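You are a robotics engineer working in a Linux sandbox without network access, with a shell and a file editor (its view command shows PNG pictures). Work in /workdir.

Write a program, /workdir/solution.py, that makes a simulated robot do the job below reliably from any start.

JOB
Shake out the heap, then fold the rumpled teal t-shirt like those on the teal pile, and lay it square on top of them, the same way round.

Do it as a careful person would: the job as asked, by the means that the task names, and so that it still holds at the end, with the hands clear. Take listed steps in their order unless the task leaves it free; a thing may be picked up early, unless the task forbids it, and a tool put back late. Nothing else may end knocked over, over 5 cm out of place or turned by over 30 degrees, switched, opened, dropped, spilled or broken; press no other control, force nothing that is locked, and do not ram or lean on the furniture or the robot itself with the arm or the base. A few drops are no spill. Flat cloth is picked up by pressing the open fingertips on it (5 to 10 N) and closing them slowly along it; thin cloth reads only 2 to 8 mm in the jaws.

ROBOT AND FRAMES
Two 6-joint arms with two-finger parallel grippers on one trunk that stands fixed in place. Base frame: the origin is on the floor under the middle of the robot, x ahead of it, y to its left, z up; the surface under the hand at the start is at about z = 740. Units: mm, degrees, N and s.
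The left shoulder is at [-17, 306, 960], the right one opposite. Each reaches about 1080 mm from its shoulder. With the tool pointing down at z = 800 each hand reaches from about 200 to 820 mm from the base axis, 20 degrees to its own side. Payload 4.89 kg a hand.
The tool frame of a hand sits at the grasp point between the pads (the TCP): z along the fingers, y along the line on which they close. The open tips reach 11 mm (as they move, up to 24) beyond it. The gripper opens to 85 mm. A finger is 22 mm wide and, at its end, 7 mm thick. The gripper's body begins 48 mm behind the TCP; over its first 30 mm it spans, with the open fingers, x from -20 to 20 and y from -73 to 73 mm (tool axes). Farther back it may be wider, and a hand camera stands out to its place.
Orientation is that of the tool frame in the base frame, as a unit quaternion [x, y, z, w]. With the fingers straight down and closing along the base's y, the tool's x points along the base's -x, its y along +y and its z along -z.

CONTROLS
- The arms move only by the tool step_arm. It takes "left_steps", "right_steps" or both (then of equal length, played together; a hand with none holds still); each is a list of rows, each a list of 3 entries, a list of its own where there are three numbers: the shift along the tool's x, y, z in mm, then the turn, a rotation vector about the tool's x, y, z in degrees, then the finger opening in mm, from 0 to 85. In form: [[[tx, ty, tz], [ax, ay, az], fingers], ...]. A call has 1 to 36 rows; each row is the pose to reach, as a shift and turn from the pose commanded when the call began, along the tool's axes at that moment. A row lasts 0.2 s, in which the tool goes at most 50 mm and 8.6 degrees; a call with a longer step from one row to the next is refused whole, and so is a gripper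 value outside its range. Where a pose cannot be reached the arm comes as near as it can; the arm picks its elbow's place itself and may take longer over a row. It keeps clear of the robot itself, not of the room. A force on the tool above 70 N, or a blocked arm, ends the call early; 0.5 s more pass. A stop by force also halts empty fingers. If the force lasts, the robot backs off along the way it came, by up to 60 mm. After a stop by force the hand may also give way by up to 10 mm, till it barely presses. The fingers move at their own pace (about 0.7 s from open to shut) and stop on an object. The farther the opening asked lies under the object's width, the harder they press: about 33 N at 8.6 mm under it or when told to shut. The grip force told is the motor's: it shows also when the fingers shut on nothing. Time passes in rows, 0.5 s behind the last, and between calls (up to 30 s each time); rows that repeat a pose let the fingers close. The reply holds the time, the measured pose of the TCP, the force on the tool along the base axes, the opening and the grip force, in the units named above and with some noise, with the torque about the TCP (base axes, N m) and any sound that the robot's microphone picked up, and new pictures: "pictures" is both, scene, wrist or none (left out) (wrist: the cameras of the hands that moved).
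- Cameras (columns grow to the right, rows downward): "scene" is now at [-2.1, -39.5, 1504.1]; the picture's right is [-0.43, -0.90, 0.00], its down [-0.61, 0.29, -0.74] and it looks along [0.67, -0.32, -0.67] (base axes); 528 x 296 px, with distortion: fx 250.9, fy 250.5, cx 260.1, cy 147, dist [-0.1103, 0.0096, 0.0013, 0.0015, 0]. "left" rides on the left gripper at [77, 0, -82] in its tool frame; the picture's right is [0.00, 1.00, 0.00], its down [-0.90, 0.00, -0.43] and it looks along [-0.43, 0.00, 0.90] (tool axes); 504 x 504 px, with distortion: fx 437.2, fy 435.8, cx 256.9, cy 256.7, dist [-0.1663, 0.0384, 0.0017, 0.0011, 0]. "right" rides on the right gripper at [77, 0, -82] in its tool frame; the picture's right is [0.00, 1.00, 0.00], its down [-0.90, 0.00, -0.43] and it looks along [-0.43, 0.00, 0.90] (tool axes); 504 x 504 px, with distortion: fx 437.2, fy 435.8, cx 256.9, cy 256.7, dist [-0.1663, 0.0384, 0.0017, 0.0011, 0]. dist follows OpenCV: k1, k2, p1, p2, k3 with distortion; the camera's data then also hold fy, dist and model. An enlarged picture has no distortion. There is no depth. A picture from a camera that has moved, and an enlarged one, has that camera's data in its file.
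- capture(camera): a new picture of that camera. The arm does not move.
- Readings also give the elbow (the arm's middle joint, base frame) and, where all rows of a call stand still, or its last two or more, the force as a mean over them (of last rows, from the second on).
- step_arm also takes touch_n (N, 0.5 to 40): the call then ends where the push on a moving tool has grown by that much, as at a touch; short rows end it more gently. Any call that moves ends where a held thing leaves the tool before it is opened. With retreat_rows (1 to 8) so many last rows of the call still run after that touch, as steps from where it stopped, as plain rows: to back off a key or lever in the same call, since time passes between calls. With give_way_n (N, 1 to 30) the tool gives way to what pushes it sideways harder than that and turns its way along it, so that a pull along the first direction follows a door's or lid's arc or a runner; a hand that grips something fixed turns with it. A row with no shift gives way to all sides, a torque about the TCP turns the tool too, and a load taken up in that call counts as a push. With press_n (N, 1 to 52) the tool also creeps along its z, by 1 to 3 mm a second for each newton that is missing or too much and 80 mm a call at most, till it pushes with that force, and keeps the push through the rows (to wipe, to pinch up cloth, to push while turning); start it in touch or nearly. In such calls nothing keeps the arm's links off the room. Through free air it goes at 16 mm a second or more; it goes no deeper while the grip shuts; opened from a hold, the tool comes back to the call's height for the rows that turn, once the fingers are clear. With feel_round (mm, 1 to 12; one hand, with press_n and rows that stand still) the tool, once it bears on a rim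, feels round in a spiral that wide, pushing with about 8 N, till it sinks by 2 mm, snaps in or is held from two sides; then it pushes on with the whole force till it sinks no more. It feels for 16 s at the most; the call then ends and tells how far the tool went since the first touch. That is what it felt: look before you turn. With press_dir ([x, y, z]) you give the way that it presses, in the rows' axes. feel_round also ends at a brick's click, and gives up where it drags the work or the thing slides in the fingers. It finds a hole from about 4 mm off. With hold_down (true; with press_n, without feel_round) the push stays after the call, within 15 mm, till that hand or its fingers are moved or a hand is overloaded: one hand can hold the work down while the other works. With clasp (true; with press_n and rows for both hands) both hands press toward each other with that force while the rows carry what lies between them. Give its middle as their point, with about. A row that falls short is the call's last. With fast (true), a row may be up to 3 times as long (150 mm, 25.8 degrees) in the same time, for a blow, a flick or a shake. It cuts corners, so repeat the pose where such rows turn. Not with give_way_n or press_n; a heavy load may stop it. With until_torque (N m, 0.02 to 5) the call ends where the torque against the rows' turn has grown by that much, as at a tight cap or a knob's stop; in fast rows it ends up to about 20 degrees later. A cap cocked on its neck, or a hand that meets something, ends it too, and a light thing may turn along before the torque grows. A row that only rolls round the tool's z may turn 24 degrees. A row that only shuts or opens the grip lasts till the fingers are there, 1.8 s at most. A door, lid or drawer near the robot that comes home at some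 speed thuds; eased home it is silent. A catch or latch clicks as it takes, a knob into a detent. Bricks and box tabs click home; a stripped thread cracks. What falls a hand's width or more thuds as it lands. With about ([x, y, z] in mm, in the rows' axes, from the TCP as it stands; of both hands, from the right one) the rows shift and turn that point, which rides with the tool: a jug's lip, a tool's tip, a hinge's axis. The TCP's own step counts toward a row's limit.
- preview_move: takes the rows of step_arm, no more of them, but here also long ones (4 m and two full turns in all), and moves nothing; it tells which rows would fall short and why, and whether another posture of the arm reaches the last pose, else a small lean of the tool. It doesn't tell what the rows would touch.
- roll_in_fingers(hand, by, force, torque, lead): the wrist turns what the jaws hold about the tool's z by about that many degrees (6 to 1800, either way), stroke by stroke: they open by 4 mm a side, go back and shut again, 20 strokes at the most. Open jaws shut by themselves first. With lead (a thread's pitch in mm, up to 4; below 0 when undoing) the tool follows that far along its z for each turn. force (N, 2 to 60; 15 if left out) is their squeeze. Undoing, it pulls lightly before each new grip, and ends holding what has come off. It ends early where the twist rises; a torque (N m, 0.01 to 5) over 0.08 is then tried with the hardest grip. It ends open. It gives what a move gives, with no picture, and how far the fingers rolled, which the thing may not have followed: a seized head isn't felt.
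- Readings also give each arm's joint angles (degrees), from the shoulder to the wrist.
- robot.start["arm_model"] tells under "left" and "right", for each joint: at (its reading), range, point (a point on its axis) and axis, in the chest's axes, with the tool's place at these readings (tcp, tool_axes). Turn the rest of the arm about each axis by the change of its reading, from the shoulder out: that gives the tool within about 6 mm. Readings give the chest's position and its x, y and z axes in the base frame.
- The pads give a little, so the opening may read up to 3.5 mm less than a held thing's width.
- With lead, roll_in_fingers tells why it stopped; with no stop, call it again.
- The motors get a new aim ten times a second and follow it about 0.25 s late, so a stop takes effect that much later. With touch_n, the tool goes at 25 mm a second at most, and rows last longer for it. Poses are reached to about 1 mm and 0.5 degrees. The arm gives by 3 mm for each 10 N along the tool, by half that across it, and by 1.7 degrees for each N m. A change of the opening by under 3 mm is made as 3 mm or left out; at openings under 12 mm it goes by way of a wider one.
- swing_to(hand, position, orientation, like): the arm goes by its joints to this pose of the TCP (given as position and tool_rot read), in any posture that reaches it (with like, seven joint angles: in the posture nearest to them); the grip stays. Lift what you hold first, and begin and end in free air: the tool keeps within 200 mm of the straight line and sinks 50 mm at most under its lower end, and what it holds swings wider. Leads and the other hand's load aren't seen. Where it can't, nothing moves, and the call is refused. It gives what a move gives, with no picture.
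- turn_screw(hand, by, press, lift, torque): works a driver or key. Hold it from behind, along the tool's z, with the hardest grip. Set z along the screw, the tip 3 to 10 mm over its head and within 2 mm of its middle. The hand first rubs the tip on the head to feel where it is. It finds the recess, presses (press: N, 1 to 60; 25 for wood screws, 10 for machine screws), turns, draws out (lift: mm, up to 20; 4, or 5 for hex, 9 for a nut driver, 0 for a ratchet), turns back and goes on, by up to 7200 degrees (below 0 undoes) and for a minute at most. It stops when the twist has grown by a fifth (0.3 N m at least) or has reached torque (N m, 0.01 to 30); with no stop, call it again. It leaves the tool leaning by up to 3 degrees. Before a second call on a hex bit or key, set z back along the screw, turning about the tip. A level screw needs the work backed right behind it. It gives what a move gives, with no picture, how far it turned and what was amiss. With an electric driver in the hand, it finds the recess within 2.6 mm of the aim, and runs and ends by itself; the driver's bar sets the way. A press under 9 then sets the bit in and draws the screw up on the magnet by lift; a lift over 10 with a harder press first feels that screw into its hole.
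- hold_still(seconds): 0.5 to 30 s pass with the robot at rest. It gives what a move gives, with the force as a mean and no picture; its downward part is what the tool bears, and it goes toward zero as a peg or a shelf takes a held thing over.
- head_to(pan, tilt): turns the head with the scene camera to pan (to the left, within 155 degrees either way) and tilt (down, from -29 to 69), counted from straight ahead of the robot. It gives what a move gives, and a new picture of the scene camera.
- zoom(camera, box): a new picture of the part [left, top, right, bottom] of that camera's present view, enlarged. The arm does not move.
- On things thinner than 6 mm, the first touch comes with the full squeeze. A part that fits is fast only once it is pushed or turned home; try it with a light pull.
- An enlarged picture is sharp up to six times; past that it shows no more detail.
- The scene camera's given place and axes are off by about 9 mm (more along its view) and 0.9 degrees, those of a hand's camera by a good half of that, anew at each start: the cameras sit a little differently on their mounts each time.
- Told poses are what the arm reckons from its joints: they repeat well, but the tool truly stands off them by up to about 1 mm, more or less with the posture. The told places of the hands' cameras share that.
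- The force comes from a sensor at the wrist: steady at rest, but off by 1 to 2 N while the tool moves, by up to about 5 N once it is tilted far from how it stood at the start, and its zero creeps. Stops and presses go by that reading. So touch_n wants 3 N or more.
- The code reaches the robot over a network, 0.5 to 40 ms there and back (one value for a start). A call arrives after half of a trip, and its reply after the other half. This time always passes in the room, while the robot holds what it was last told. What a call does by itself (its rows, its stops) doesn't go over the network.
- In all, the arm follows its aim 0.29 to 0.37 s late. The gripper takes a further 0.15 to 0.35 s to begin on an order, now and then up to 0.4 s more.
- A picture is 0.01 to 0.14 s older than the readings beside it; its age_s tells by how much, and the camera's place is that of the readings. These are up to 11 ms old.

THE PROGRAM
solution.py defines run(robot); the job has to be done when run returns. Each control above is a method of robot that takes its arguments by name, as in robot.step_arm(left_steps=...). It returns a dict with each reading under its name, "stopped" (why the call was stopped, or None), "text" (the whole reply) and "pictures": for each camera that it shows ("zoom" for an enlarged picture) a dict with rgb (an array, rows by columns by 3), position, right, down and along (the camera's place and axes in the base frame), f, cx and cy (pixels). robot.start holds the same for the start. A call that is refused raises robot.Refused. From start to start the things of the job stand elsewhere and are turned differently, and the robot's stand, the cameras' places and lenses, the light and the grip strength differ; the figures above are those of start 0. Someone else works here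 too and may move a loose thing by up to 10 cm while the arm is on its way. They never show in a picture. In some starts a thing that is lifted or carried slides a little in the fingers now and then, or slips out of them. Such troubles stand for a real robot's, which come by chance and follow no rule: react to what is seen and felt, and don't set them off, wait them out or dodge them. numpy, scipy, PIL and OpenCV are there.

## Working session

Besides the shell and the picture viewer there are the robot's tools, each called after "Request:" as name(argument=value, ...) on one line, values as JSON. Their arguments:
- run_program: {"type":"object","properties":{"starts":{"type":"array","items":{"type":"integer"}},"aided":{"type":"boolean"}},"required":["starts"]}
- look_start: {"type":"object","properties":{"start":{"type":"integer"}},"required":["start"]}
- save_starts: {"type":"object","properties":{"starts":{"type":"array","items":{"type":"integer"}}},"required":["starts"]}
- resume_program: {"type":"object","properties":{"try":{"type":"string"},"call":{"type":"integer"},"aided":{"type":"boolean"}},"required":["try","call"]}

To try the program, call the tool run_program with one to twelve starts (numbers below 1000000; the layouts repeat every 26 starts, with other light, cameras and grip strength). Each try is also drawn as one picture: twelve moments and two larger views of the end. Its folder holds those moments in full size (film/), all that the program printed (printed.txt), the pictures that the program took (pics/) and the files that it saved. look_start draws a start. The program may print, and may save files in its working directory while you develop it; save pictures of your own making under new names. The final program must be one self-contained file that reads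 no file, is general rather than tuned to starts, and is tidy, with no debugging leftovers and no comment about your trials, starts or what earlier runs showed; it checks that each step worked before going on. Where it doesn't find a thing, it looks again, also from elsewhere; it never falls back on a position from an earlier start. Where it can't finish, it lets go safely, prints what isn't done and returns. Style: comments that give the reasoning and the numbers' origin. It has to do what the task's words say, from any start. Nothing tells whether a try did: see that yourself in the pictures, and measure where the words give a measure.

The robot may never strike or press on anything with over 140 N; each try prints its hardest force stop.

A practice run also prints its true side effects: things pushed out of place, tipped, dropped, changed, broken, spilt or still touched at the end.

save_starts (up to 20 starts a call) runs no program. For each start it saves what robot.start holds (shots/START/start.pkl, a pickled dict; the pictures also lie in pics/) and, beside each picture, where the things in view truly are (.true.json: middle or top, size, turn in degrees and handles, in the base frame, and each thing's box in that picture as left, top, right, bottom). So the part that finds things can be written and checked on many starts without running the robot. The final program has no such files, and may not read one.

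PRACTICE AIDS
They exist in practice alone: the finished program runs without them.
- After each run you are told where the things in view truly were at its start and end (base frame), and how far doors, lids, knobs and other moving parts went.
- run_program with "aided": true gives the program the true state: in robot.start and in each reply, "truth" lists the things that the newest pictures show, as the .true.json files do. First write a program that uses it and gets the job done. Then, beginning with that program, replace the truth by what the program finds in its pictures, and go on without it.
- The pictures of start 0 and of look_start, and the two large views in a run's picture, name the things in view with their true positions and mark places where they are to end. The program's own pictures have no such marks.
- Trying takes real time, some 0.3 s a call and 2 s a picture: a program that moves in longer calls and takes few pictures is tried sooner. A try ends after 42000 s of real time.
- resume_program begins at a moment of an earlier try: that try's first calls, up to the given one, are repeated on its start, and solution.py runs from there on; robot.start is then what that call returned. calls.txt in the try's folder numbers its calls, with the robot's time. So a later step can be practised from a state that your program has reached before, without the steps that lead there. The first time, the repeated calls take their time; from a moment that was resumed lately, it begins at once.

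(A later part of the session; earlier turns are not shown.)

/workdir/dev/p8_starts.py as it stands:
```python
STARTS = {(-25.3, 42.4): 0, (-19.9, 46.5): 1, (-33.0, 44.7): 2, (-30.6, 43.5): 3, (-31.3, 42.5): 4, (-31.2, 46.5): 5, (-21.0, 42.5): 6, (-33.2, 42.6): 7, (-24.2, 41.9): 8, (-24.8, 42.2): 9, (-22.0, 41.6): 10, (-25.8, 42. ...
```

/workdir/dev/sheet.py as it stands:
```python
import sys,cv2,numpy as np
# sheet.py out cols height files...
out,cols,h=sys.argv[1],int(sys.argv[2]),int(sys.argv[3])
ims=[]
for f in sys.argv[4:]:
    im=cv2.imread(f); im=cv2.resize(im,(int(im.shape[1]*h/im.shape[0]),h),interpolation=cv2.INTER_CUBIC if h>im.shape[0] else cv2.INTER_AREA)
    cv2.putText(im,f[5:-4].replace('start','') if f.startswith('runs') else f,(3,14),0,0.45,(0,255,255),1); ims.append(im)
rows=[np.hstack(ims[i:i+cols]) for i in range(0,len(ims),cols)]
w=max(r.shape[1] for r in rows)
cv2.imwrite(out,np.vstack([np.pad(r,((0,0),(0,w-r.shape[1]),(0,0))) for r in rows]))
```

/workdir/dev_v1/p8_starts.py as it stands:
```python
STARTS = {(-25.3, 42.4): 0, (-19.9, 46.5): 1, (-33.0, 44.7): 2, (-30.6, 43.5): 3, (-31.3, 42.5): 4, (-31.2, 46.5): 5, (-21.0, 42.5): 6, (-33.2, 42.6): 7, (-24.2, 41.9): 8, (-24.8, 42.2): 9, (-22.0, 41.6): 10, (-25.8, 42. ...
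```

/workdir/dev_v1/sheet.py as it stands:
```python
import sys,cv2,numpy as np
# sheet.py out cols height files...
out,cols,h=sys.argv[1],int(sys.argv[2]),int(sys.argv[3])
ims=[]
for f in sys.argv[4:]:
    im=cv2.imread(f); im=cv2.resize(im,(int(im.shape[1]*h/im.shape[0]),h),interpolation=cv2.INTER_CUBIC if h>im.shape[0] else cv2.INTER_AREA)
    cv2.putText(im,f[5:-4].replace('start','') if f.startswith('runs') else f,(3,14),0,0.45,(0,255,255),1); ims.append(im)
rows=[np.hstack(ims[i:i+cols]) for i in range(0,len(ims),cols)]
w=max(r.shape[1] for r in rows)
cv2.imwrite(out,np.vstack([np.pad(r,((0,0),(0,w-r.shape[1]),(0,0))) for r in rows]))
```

View /workdir/view/a.png

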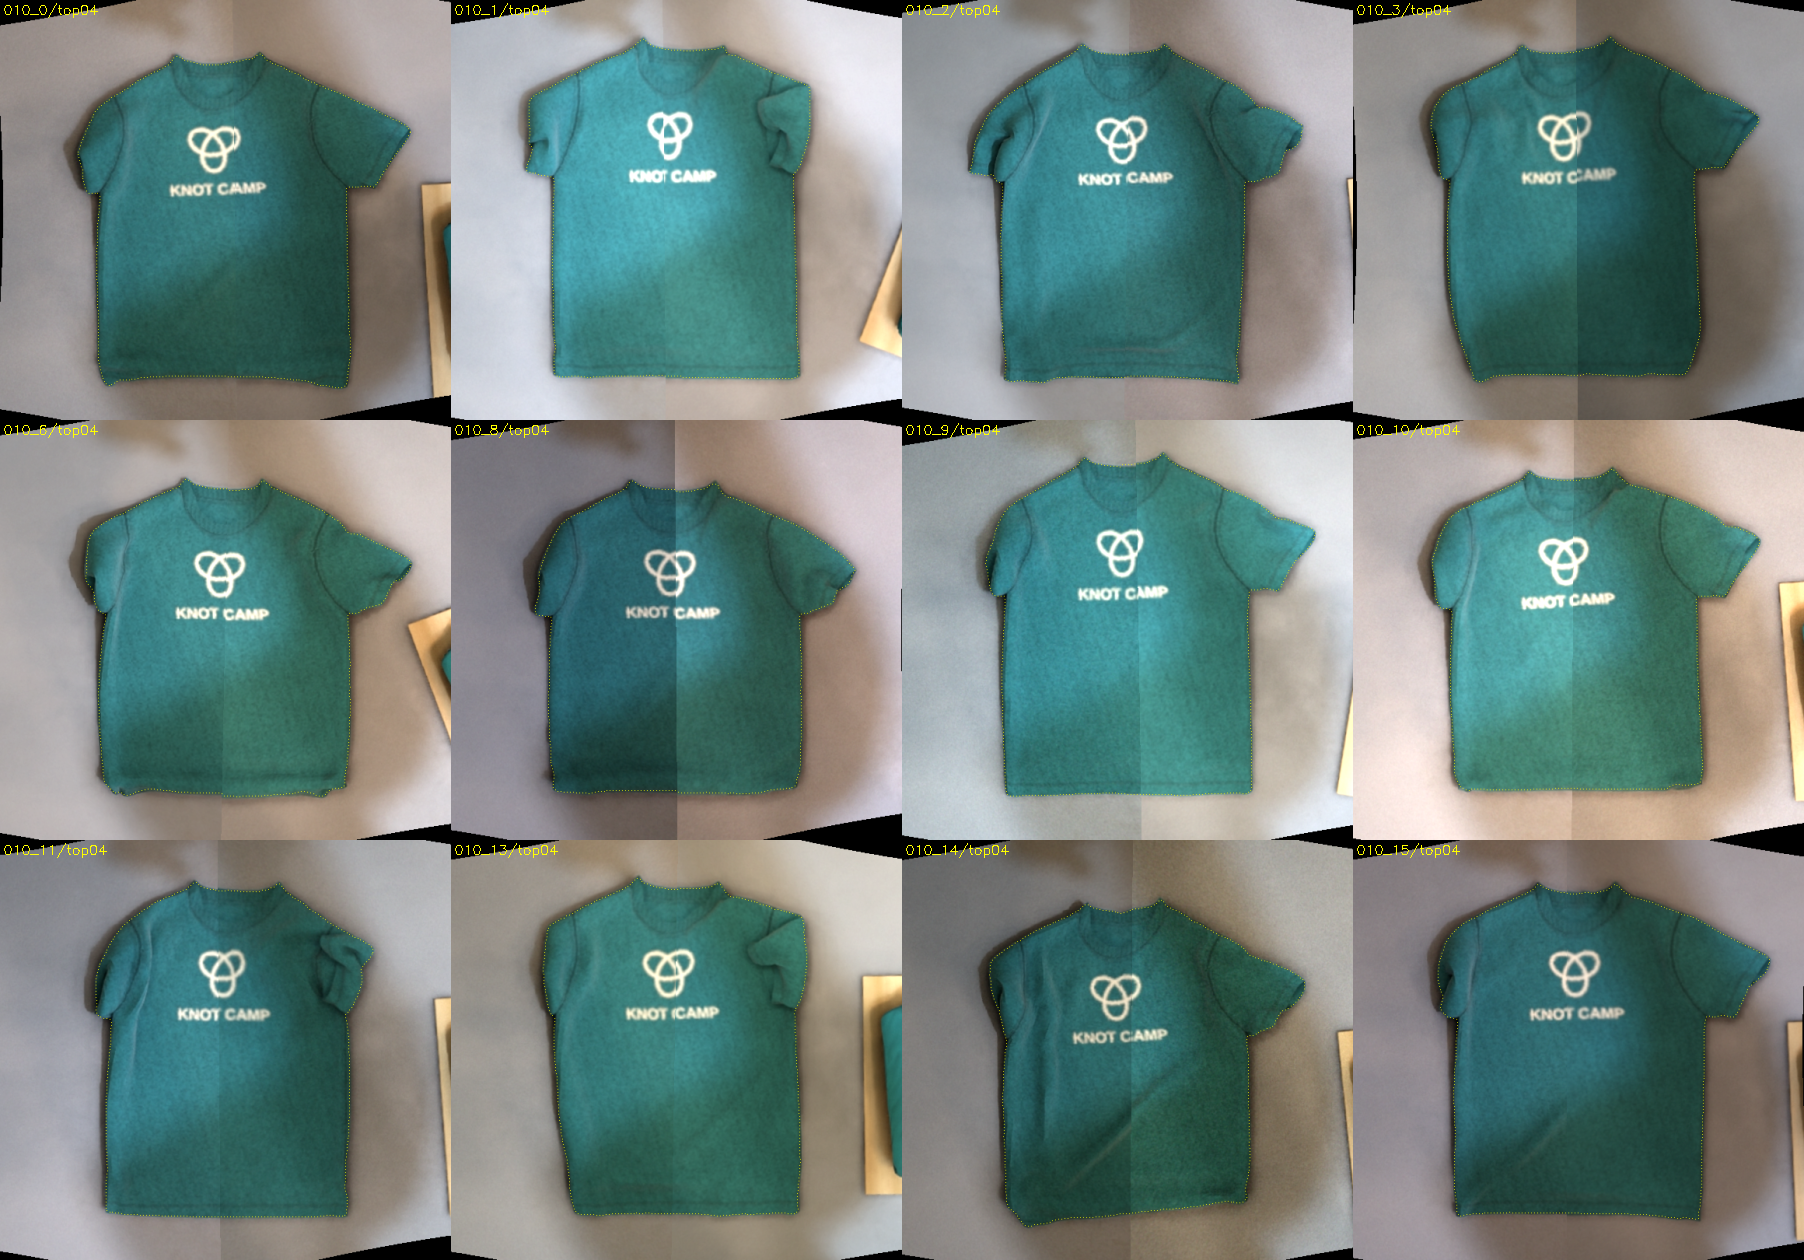

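View /workdir/view/b.png

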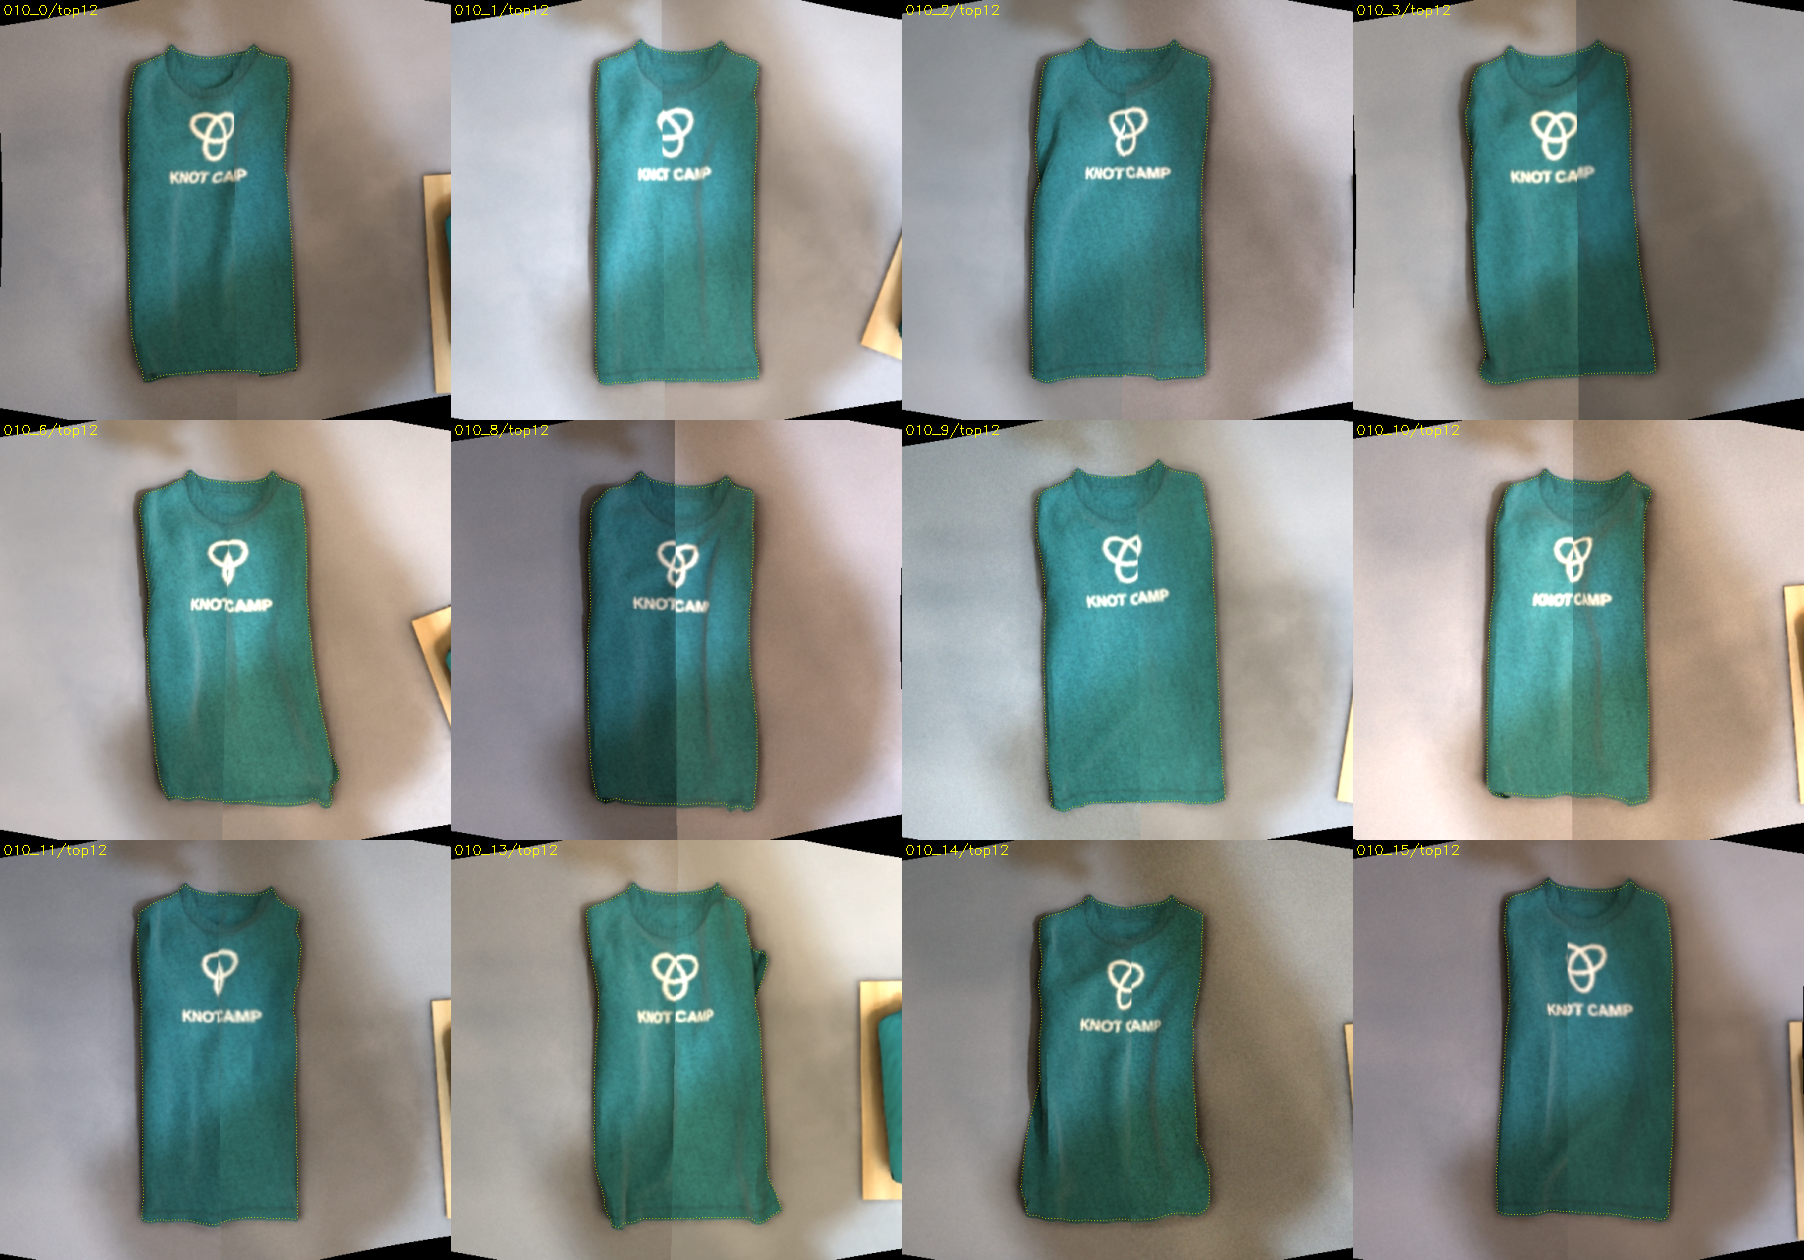

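```bash
cd /workdir; K="0 1 2 3 6 8 9 10 11 13 14 15"; python3 dev/sheet.py view/a.png 4 300 $(for k in 1 11 9; do echo runs/010_start$k/side{06,13,14,16}.png; done); python3 dev/sheet.py view/b.png 2 300 $(for k in 11; do echo runs/010_start$k/hands{05,07,09,11,15,18}.png; done); for k in $K; do grep -v '^ *$' runs/010_start$k/printed.txt | grep truth | tail -2 | sed -E "s/'own_corners.*lies/ lies/" | cut -c11-200; done; grep -A8 SHORT runs/010_start11/printed.txt | cut -c1-200
```

```text
{'centre': [496, 124, 748], 'corners': [[679, 22, 750], [670, 218, 742], [267, 205, 747], [284, 10, 749]], 'top_z': 767.0,  lies_open': 0.56, 'neck': [686, 118, 742]}
{'centre': [370, -275, 798], 'corners': [[492, -364, 802], [458, -155, 795], [261, -180, 795], [277, -386, 800]], 'top_z': 817.0,  lies_open': 0.33, 'neck': [482, -270, 775]}
{'centre': [515, 123, 747], 'corners': [[692, 12, 752], [694, 223, 748], [288, 227, 749], [292, 11, 751]], 'top_z': 765.0,  lies_open': 0.6, 'neck': [709, 116, 742]}
{'centre': [411, -265, 798], 'corners': [[539, -185, 785], [348, -139, 806], [278, -328, 798], [464, -403, 803]], 'top_z': 822.0,  lies_open': 0.35, 'neck': [523, -315, 789]}
{'centre': [508, 116, 747], 'corners': [[688, 3, 755], [690, 210, 751], [283, 230, 747], [285, 5, 746]], 'top_z': 767.0,  lies_open': 0.63, 'neck': [702, 102, 742]}
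{'centre': [393, -312, 794], 'corners': [[503, -427, 801], [465, -178, 783], [278, -219, 784], [303, -429, 792]], 'top_z': 813.0,  lies_open': 0.36, 'neck': [513, -321, 789]}
{'centre': [514, 135, 748], 'corners': [[703, 47, 752], [689, 232, 744], [290, 223, 752], [298, 3, 749]], 'top_z': 766.0,  lies_open': 0.58, 'neck': [706, 135, 742]}
{'centre': [398, -352, 798], 'corners': [[512, -448, 807], [502, -256, 807], [296, -251, 793], [296, -449, 787]], 'top_z': 821.0,  lies_open': 0.32, 'neck': [516, -362, 789]}
{'centre': [493, 117, 748], 'corners': [[678, 25, 747], [666, 230, 750], [278, 198, 748], [273, -13, 752]], 'top_z': 771.0,  lies_open': 0.6, 'neck': [687, 114, 742]}
{'centre': [402, -280, 794], 'corners': [[527, -363, 765], [450, -139, 795], [270, -216, 792], [341, -411, 793]], 'top_z': 817.0,  lies_open': 0.34, 'neck': [517, -262, 791]}
{'centre': [492, 110, 748], 'corners': [[668, 3, 762], [669, 201, 755], [276, 209, 747], [270, 4, 751]], 'top_z': 767.0,  lies_open': 0.59, 'neck': [683, 96, 742]}
{'centre': [380, -361, 797], 'corners': [[493, -266, 793], [317, -228, 787], [257, -431, 800], [435, -499, 812]], 'top_z': 822.0,  lies_open': 0.32, 'neck': [471, -416, 775]}
{'centre': [513, 98, 747], 'corners': [[701, 6, 758], [684, 215, 745], [282, 199, 746], [293, -25, 745]], 'top_z': 764.0,  lies_open': 0.64, 'neck': [708, 111, 742]}
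{'centre': [390, -307, 794], 'corners': [[495, -196, 793], [307, -185, 800], [275, -389, 800], [467, -429, 786]], 'top_z': 819.0,  lies_open': 0.35, 'neck': [501, -325, 789]}
{'centre': [506, 114, 749], 'corners': [[691, 194, 748], [298, 220, 755], [284, 15, 742], [683, 9, 752]], 'top_z': 769.0,  lies_open': 0.56, 'neck': [696, 95, 742]}
{'centre': [414, -287, 797], 'corners': [[532, -382, 809], [506, -177, 796], [302, -195, 799], [322, -391, 800]], 'top_z': 819.0,  lies_open': 0.33, 'neck': [532, -296, 789]}
{'centre': [511, 107, 749], 'corners': [[679, 1, 754], [679, 207, 750], [286, 205, 748], [286, 1, 751]], 'top_z': 771.0,  lies_open': 0.57, 'neck': [705, 92, 742]}
{'centre': [429, -287, 799], 'corners': [[537, -388, 794], [497, -163, 795], [312, -208, 799], [337, -400, 798]], 'top_z': 824.0,  lies_open': 0.33, 'neck': [548, -285, 788]}
{'centre': [515, 106, 747], 'corners': [[718, 52, 754], [687, 223, 750], [291, 198, 766], [300, -26, 742]], 'top_z': 772.0,  lies_open': 0.6, 'neck': [711, 107, 742]}
{'centre': [435, -245, 795], 'corners': [[522, -368, 764], [522, -119, 789], [330, -140, 793], [340, -357, 795]], 'top_z': 819.0,  lies_open': 0.34, 'neck': [554, -243, 789]}
{'centre': [487, 120, 749], 'corners': [[662, 10, 754], [656, 221, 747], [275, 237, 742], [281, 12, 748]], 'top_z': 771.0,  lies_open': 0.58, 'neck': [674, 105, 742]}
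{'centre': [371, -304, 794], 'corners': [[491, -393, 792], [441, -175, 786], [255, -216, 791], [282, -414, 787]], 'top_z': 821.0,  lies_open': 0.35, 'neck': [489, -286, 789]}
{'centre': [513, 89, 747], 'corners': [[688, -8, 741], [694, 194, 744], [290, 207, 745], [285, -14, 748]], 'top_z': 763.0,  lies_open': 0.61, 'neck': [705, 86, 742]}
{'centre': [398, -294, 788], 'corners': [[488, -436, 752], [456, -142, 757], [288, -198, 796], [304, -405, 780]], 'top_z': 810.0,  lies_open': 0.39, 'neck': [513, -277, 789]}
SHORT t: 115.1
left_position: [303.9, 213.4, 772.6]
left_tool_rot: [0.013, 0.985, -0.172, -0.001]
left_ft_force: [-0.3, 0.1, 0.6]
left_ft_torque: [0.07, -0.05, 0.01]
left_opening: 19.4
left_grasp_force: 0.1
left_joint angles: [-2.1, 6.0, 0.0, 159.7, 164.5, 70.2, -3.9]
left_elbow: [105.0, 415.2, 1383.1]
```

View /workdir/view/a.png

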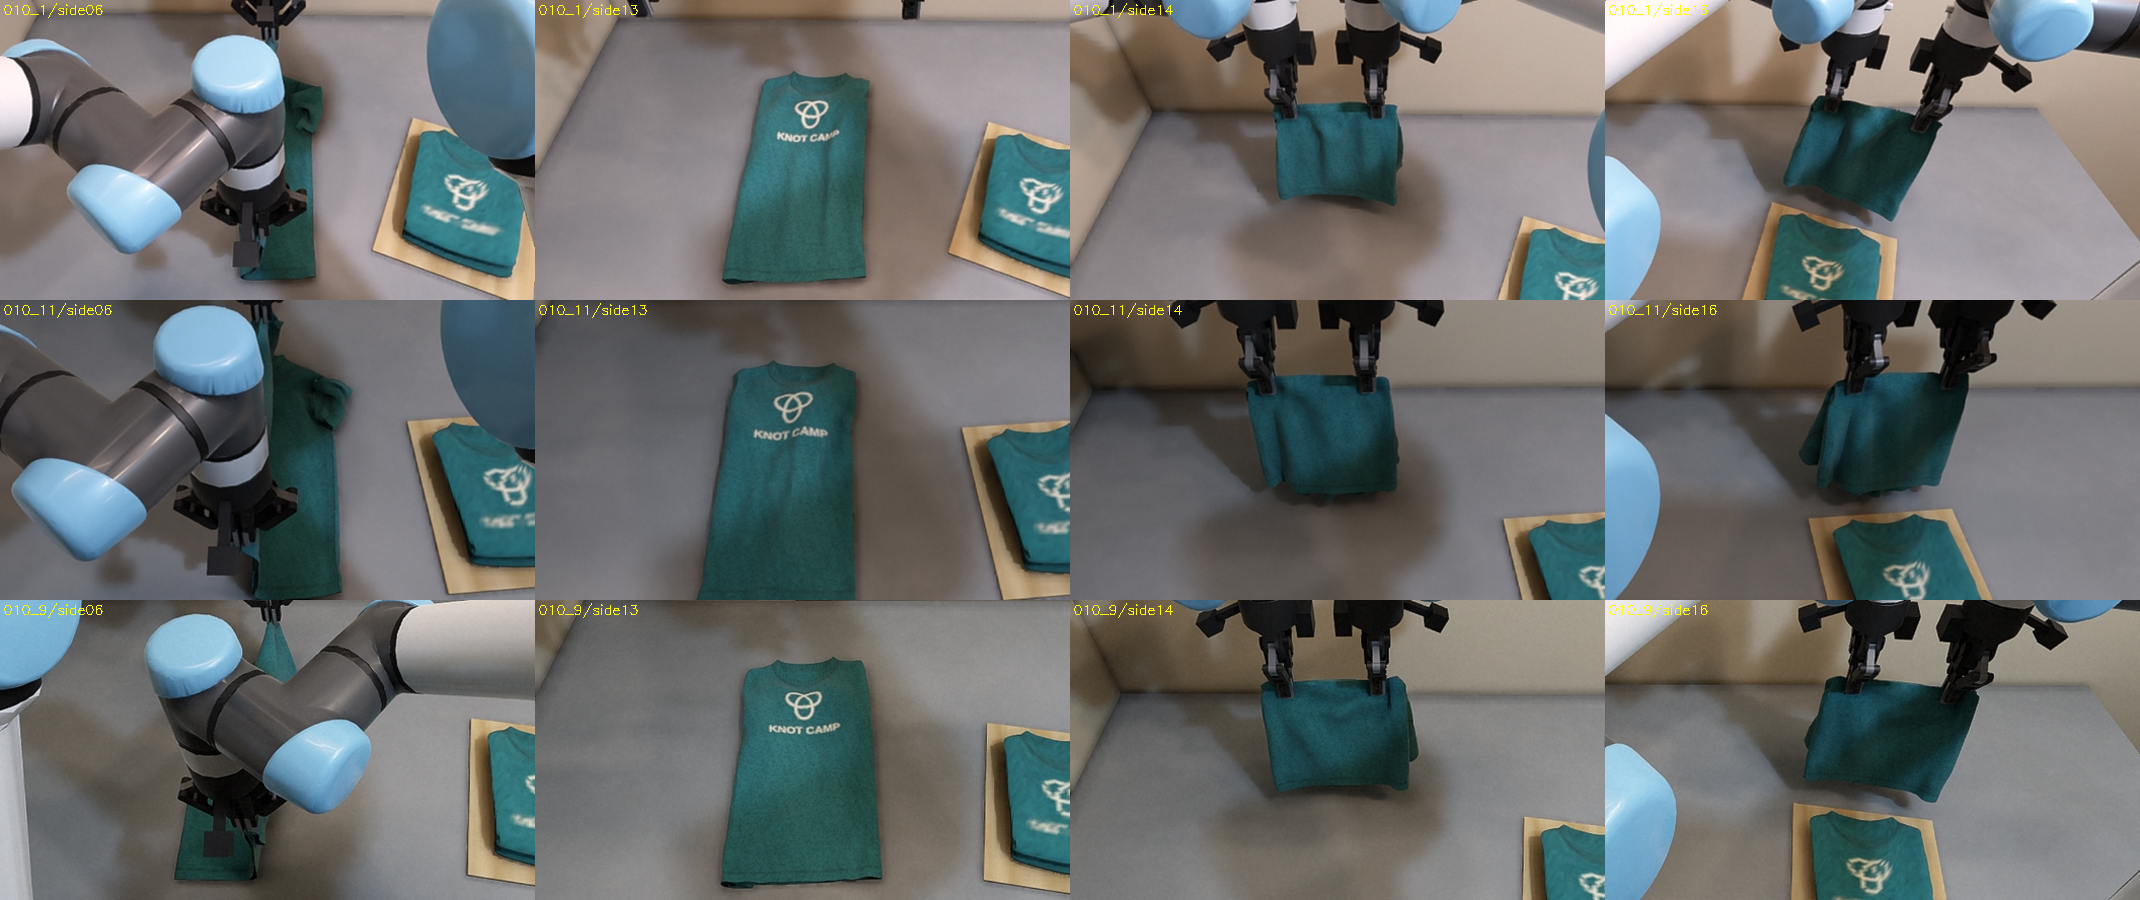

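View /workdir/view/b.png

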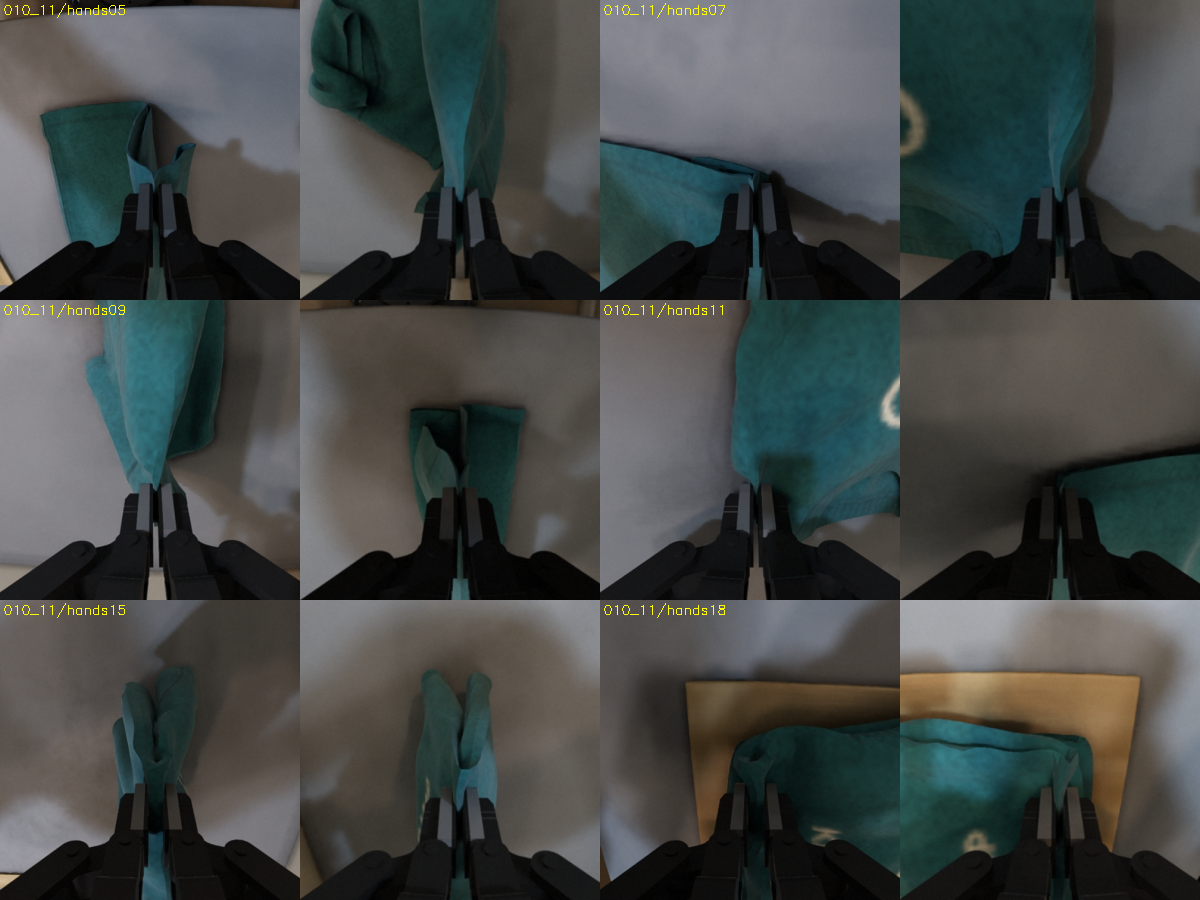

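```bash
cd /workdir; K="0 1 2 3 6 8 9 10 11 13 14 15"; python3 - <<'E'
import cv2,numpy as np
ims=[]
for k in (0,1,2,3,6,8,9,10,11,13,14,15):
    im=cv2.imread(f'runs/010_start{k}/top19.png')[100:440,130:450]; im=cv2.resize(im,None,fx=1.25,fy=1.25); cv2.putText(im,str(k),(3,18),0,.6,(0,255,255),2); ims.append(im)
cv2.imwrite('view/a.png',np.vstack([np.hstack(ims[i:i+4]) for i in (0,4,8)]))
E
python3 dev/sheet.py view/b.png 4 400 runs/010_start11/pics/00[5-8]_right.png $(ls runs/010_start11/pics/*right.png | tail -1); for k in $K; do grep -v '^ *$' runs/010_start$k/printed.txt | grep truth | tail -2 | head -1| sed -E "s/'corners.*'own_corners/ own/" | cut -c11-200; done
```

```text
{'centre': [496, 124, 748],  own': [[270, 173, 742], [275, 49, 742], [601, 127, 741], [577, 117, 744]], 'lies_open': 0.56, 'neck': [686, 118, 742]}
{'centre': [515, 123, 747],  own': [[286, 187, 742], [292, 61, 742], [635, 129, 749], [611, 134, 743]], 'lies_open': 0.6, 'neck': [709, 116, 742]}
{'centre': [508, 116, 747],  own': [[280, 199, 742], [286, 59, 741], [607, 111, 748], [601, 153, 744]], 'lies_open': 0.63, 'neck': [702, 102, 742]}
{'centre': [514, 135, 748],  own': [[290, 188, 742], [299, 43, 742], [606, 174, 758], [615, 140, 748]], 'lies_open': 0.58, 'neck': [706, 135, 742]}
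{'centre': [493, 117, 748],  own': [[306, 168, 752], [303, -2, 744], [575, 132, 746], [594, 131, 745]], 'lies_open': 0.6, 'neck': [687, 114, 742]}
{'centre': [492, 110, 748],  own': [[288, 168, 752], [283, 40, 751], [617, 118, 749], [606, 110, 741]], 'lies_open': 0.59, 'neck': [683, 96, 742]}
{'centre': [513, 98, 747],  own': [[280, 166, 742], [294, 19, 741], [606, 82, 741], [602, 111, 752]], 'lies_open': 0.64, 'neck': [708, 111, 742]}
{'centre': [506, 114, 749],  own': [[305, 187, 747], [300, 31, 742], [600, 83, 748], [606, 122, 745]], 'lies_open': 0.56, 'neck': [696, 95, 742]}
{'centre': [511, 107, 749],  own': [[289, 153, 742], [292, 53, 742], [613, 46, 741], [597, 112, 749]], 'lies_open': 0.57, 'neck': [705, 92, 742]}
{'centre': [515, 106, 747],  own': [[289, 164, 742], [296, -15, 742], [627, 5, 748], [630, 132, 748]], 'lies_open': 0.6, 'neck': [711, 107, 742]}
{'centre': [487, 120, 749],  own': [[295, 219, 751], [305, 46, 752], [593, 136, 757], [585, 132, 749]], 'lies_open': 0.58, 'neck': [674, 105, 742]}
{'centre': [513, 89, 747],  own': [[287, 162, 742], [285, 27, 742], [601, 62, 741], [620, 88, 753]], 'lies_open': 0.61, 'neck': [705, 86, 742]}
```

View /workdir/view/a.png

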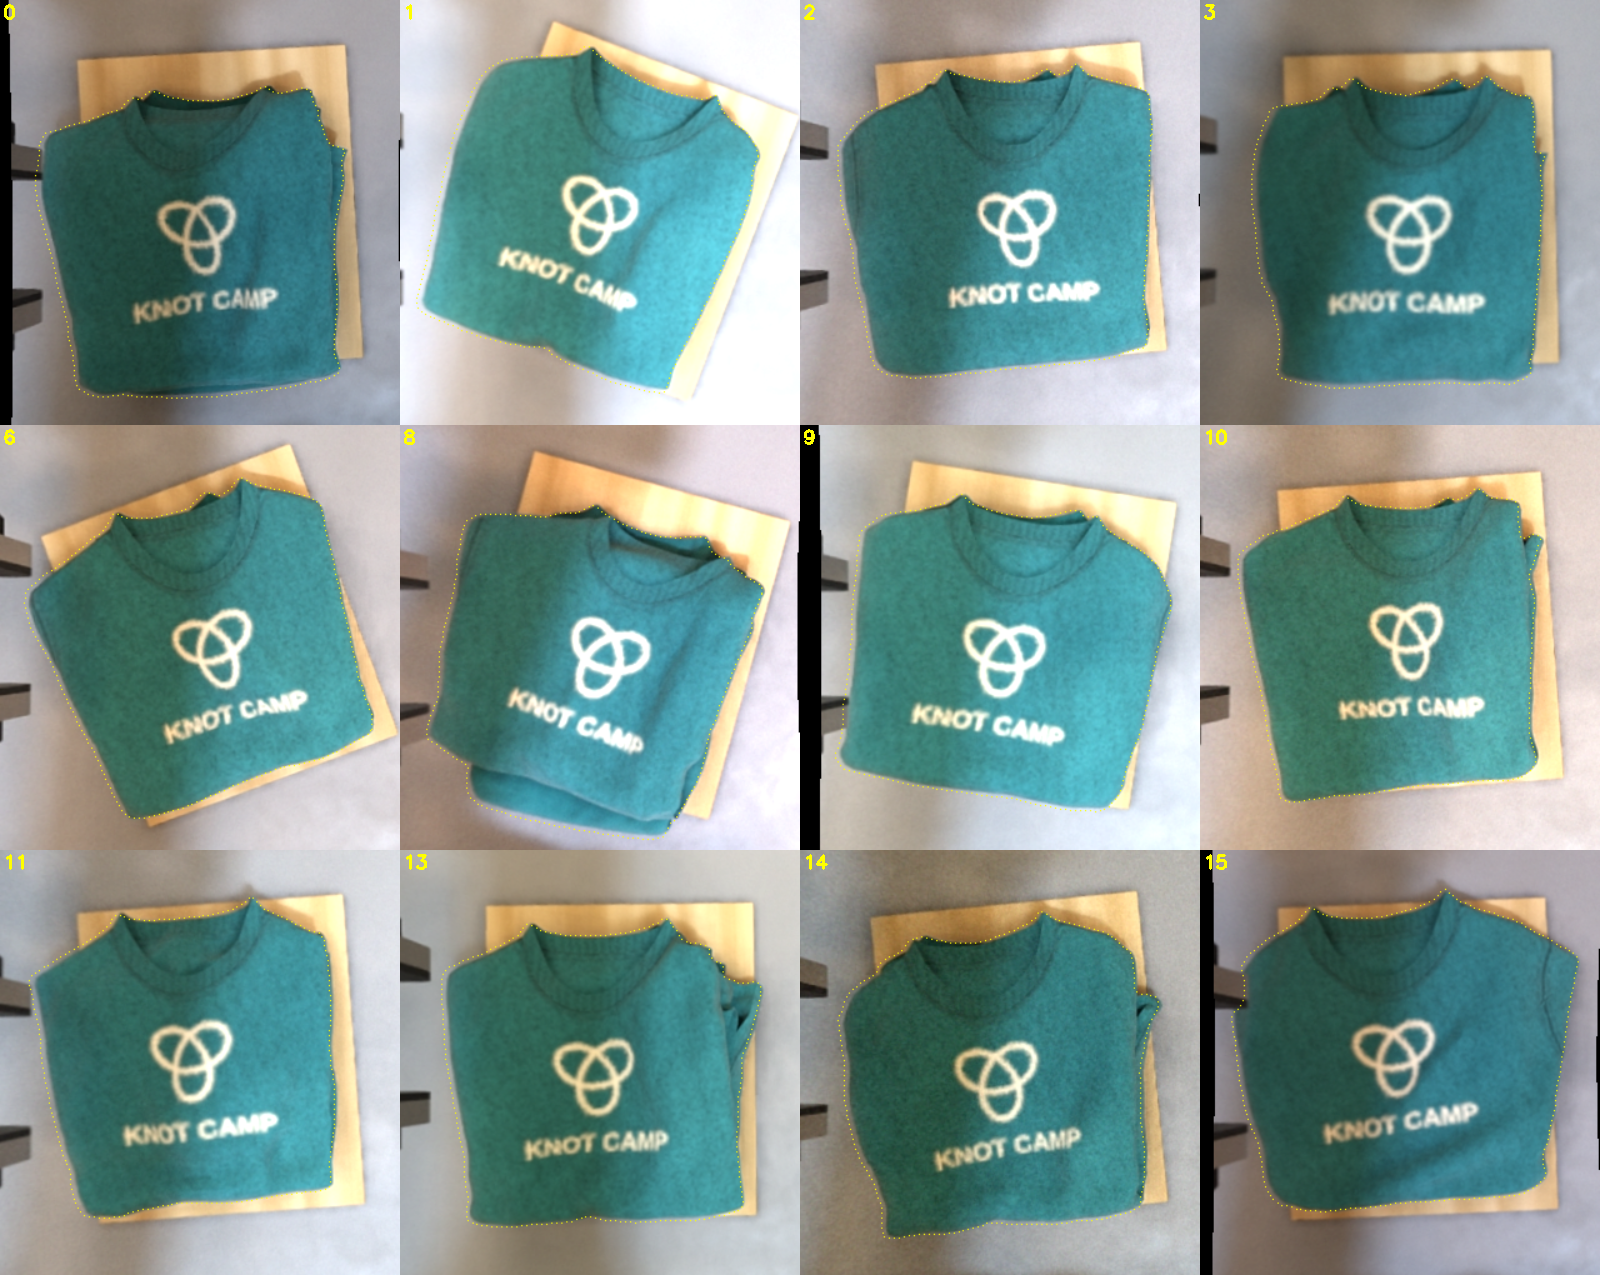

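View /workdir/view/b.png

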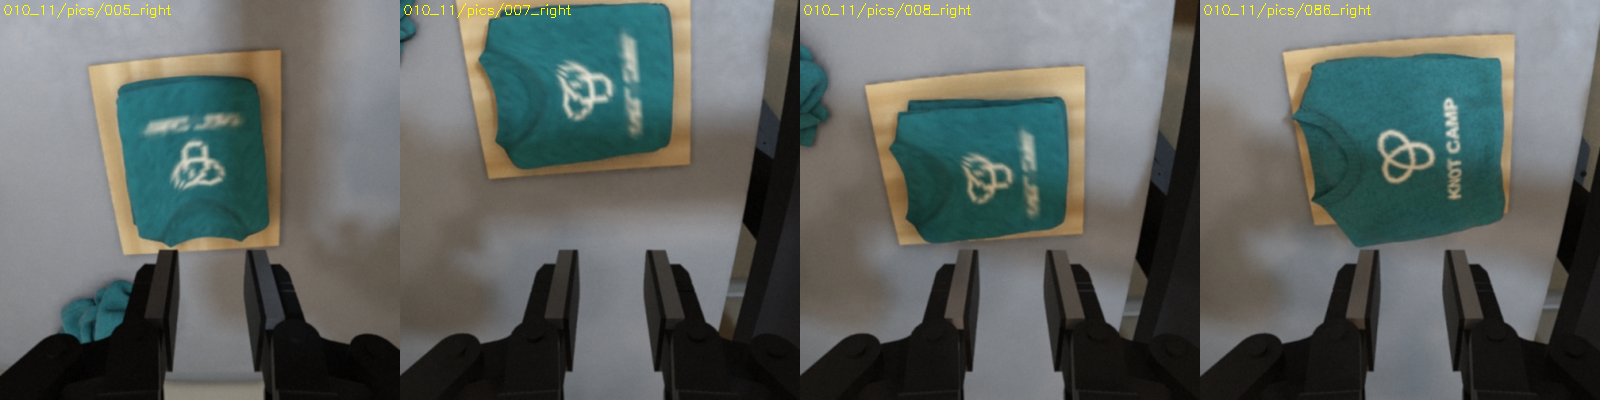

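```bash
cd /workdir; ls dev runs | head -150; wc -l dev/*.py; cat dev/build.sh
```

```text
dev:
base.py
build.sh
e1.py
e2.py
e3.py
e4.py
e5.py
fing.py
mock.py
mont.py
p1_vision.py
p2_motion.py
p3_job.py
p8_starts.py
p9_debug.py
sheet.py
t1.py
variants.py
vis.py

runs:
002_start1
004_start0
005_start0
006_start0
006_start5
007_start0
007_start12
007_start21
007_start4
007_start5
007_start7
008_start0
009_start0
009_start1
009_start10
009_start11
009_start13
009_start14
009_start15
009_start2
009_start3
009_start6
009_start8
009_start9
010_start0
010_start1
010_start10
010_start11
010_start13
010_start14
010_start15
010_start2
010_start3
010_start6
010_start8
010_start9
  129 dev/base.py
   20 dev/e1.py
   21 dev/e2.py
   18 dev/e3.py
   57 dev/e4.py
   30 dev/e5.py
   29 dev/fing.py
   76 dev/mock.py
   17 dev/mont.py
  335 dev/p1_vision.py
  148 dev/p2_motion.py
  431 dev/p3_job.py
    1 dev/p8_starts.py
   56 dev/p9_debug.py
   10 dev/sheet.py
   24 dev/t1.py
   19 dev/variants.py
   28 dev/vis.py
 1449 total
cd /workdir; cat dev/p1_vision.py dev/p2_motion.py dev/p3_job.py dev/p8_starts.py dev/variants.py dev/p9_debug.py > ${1:-solution.py}
```

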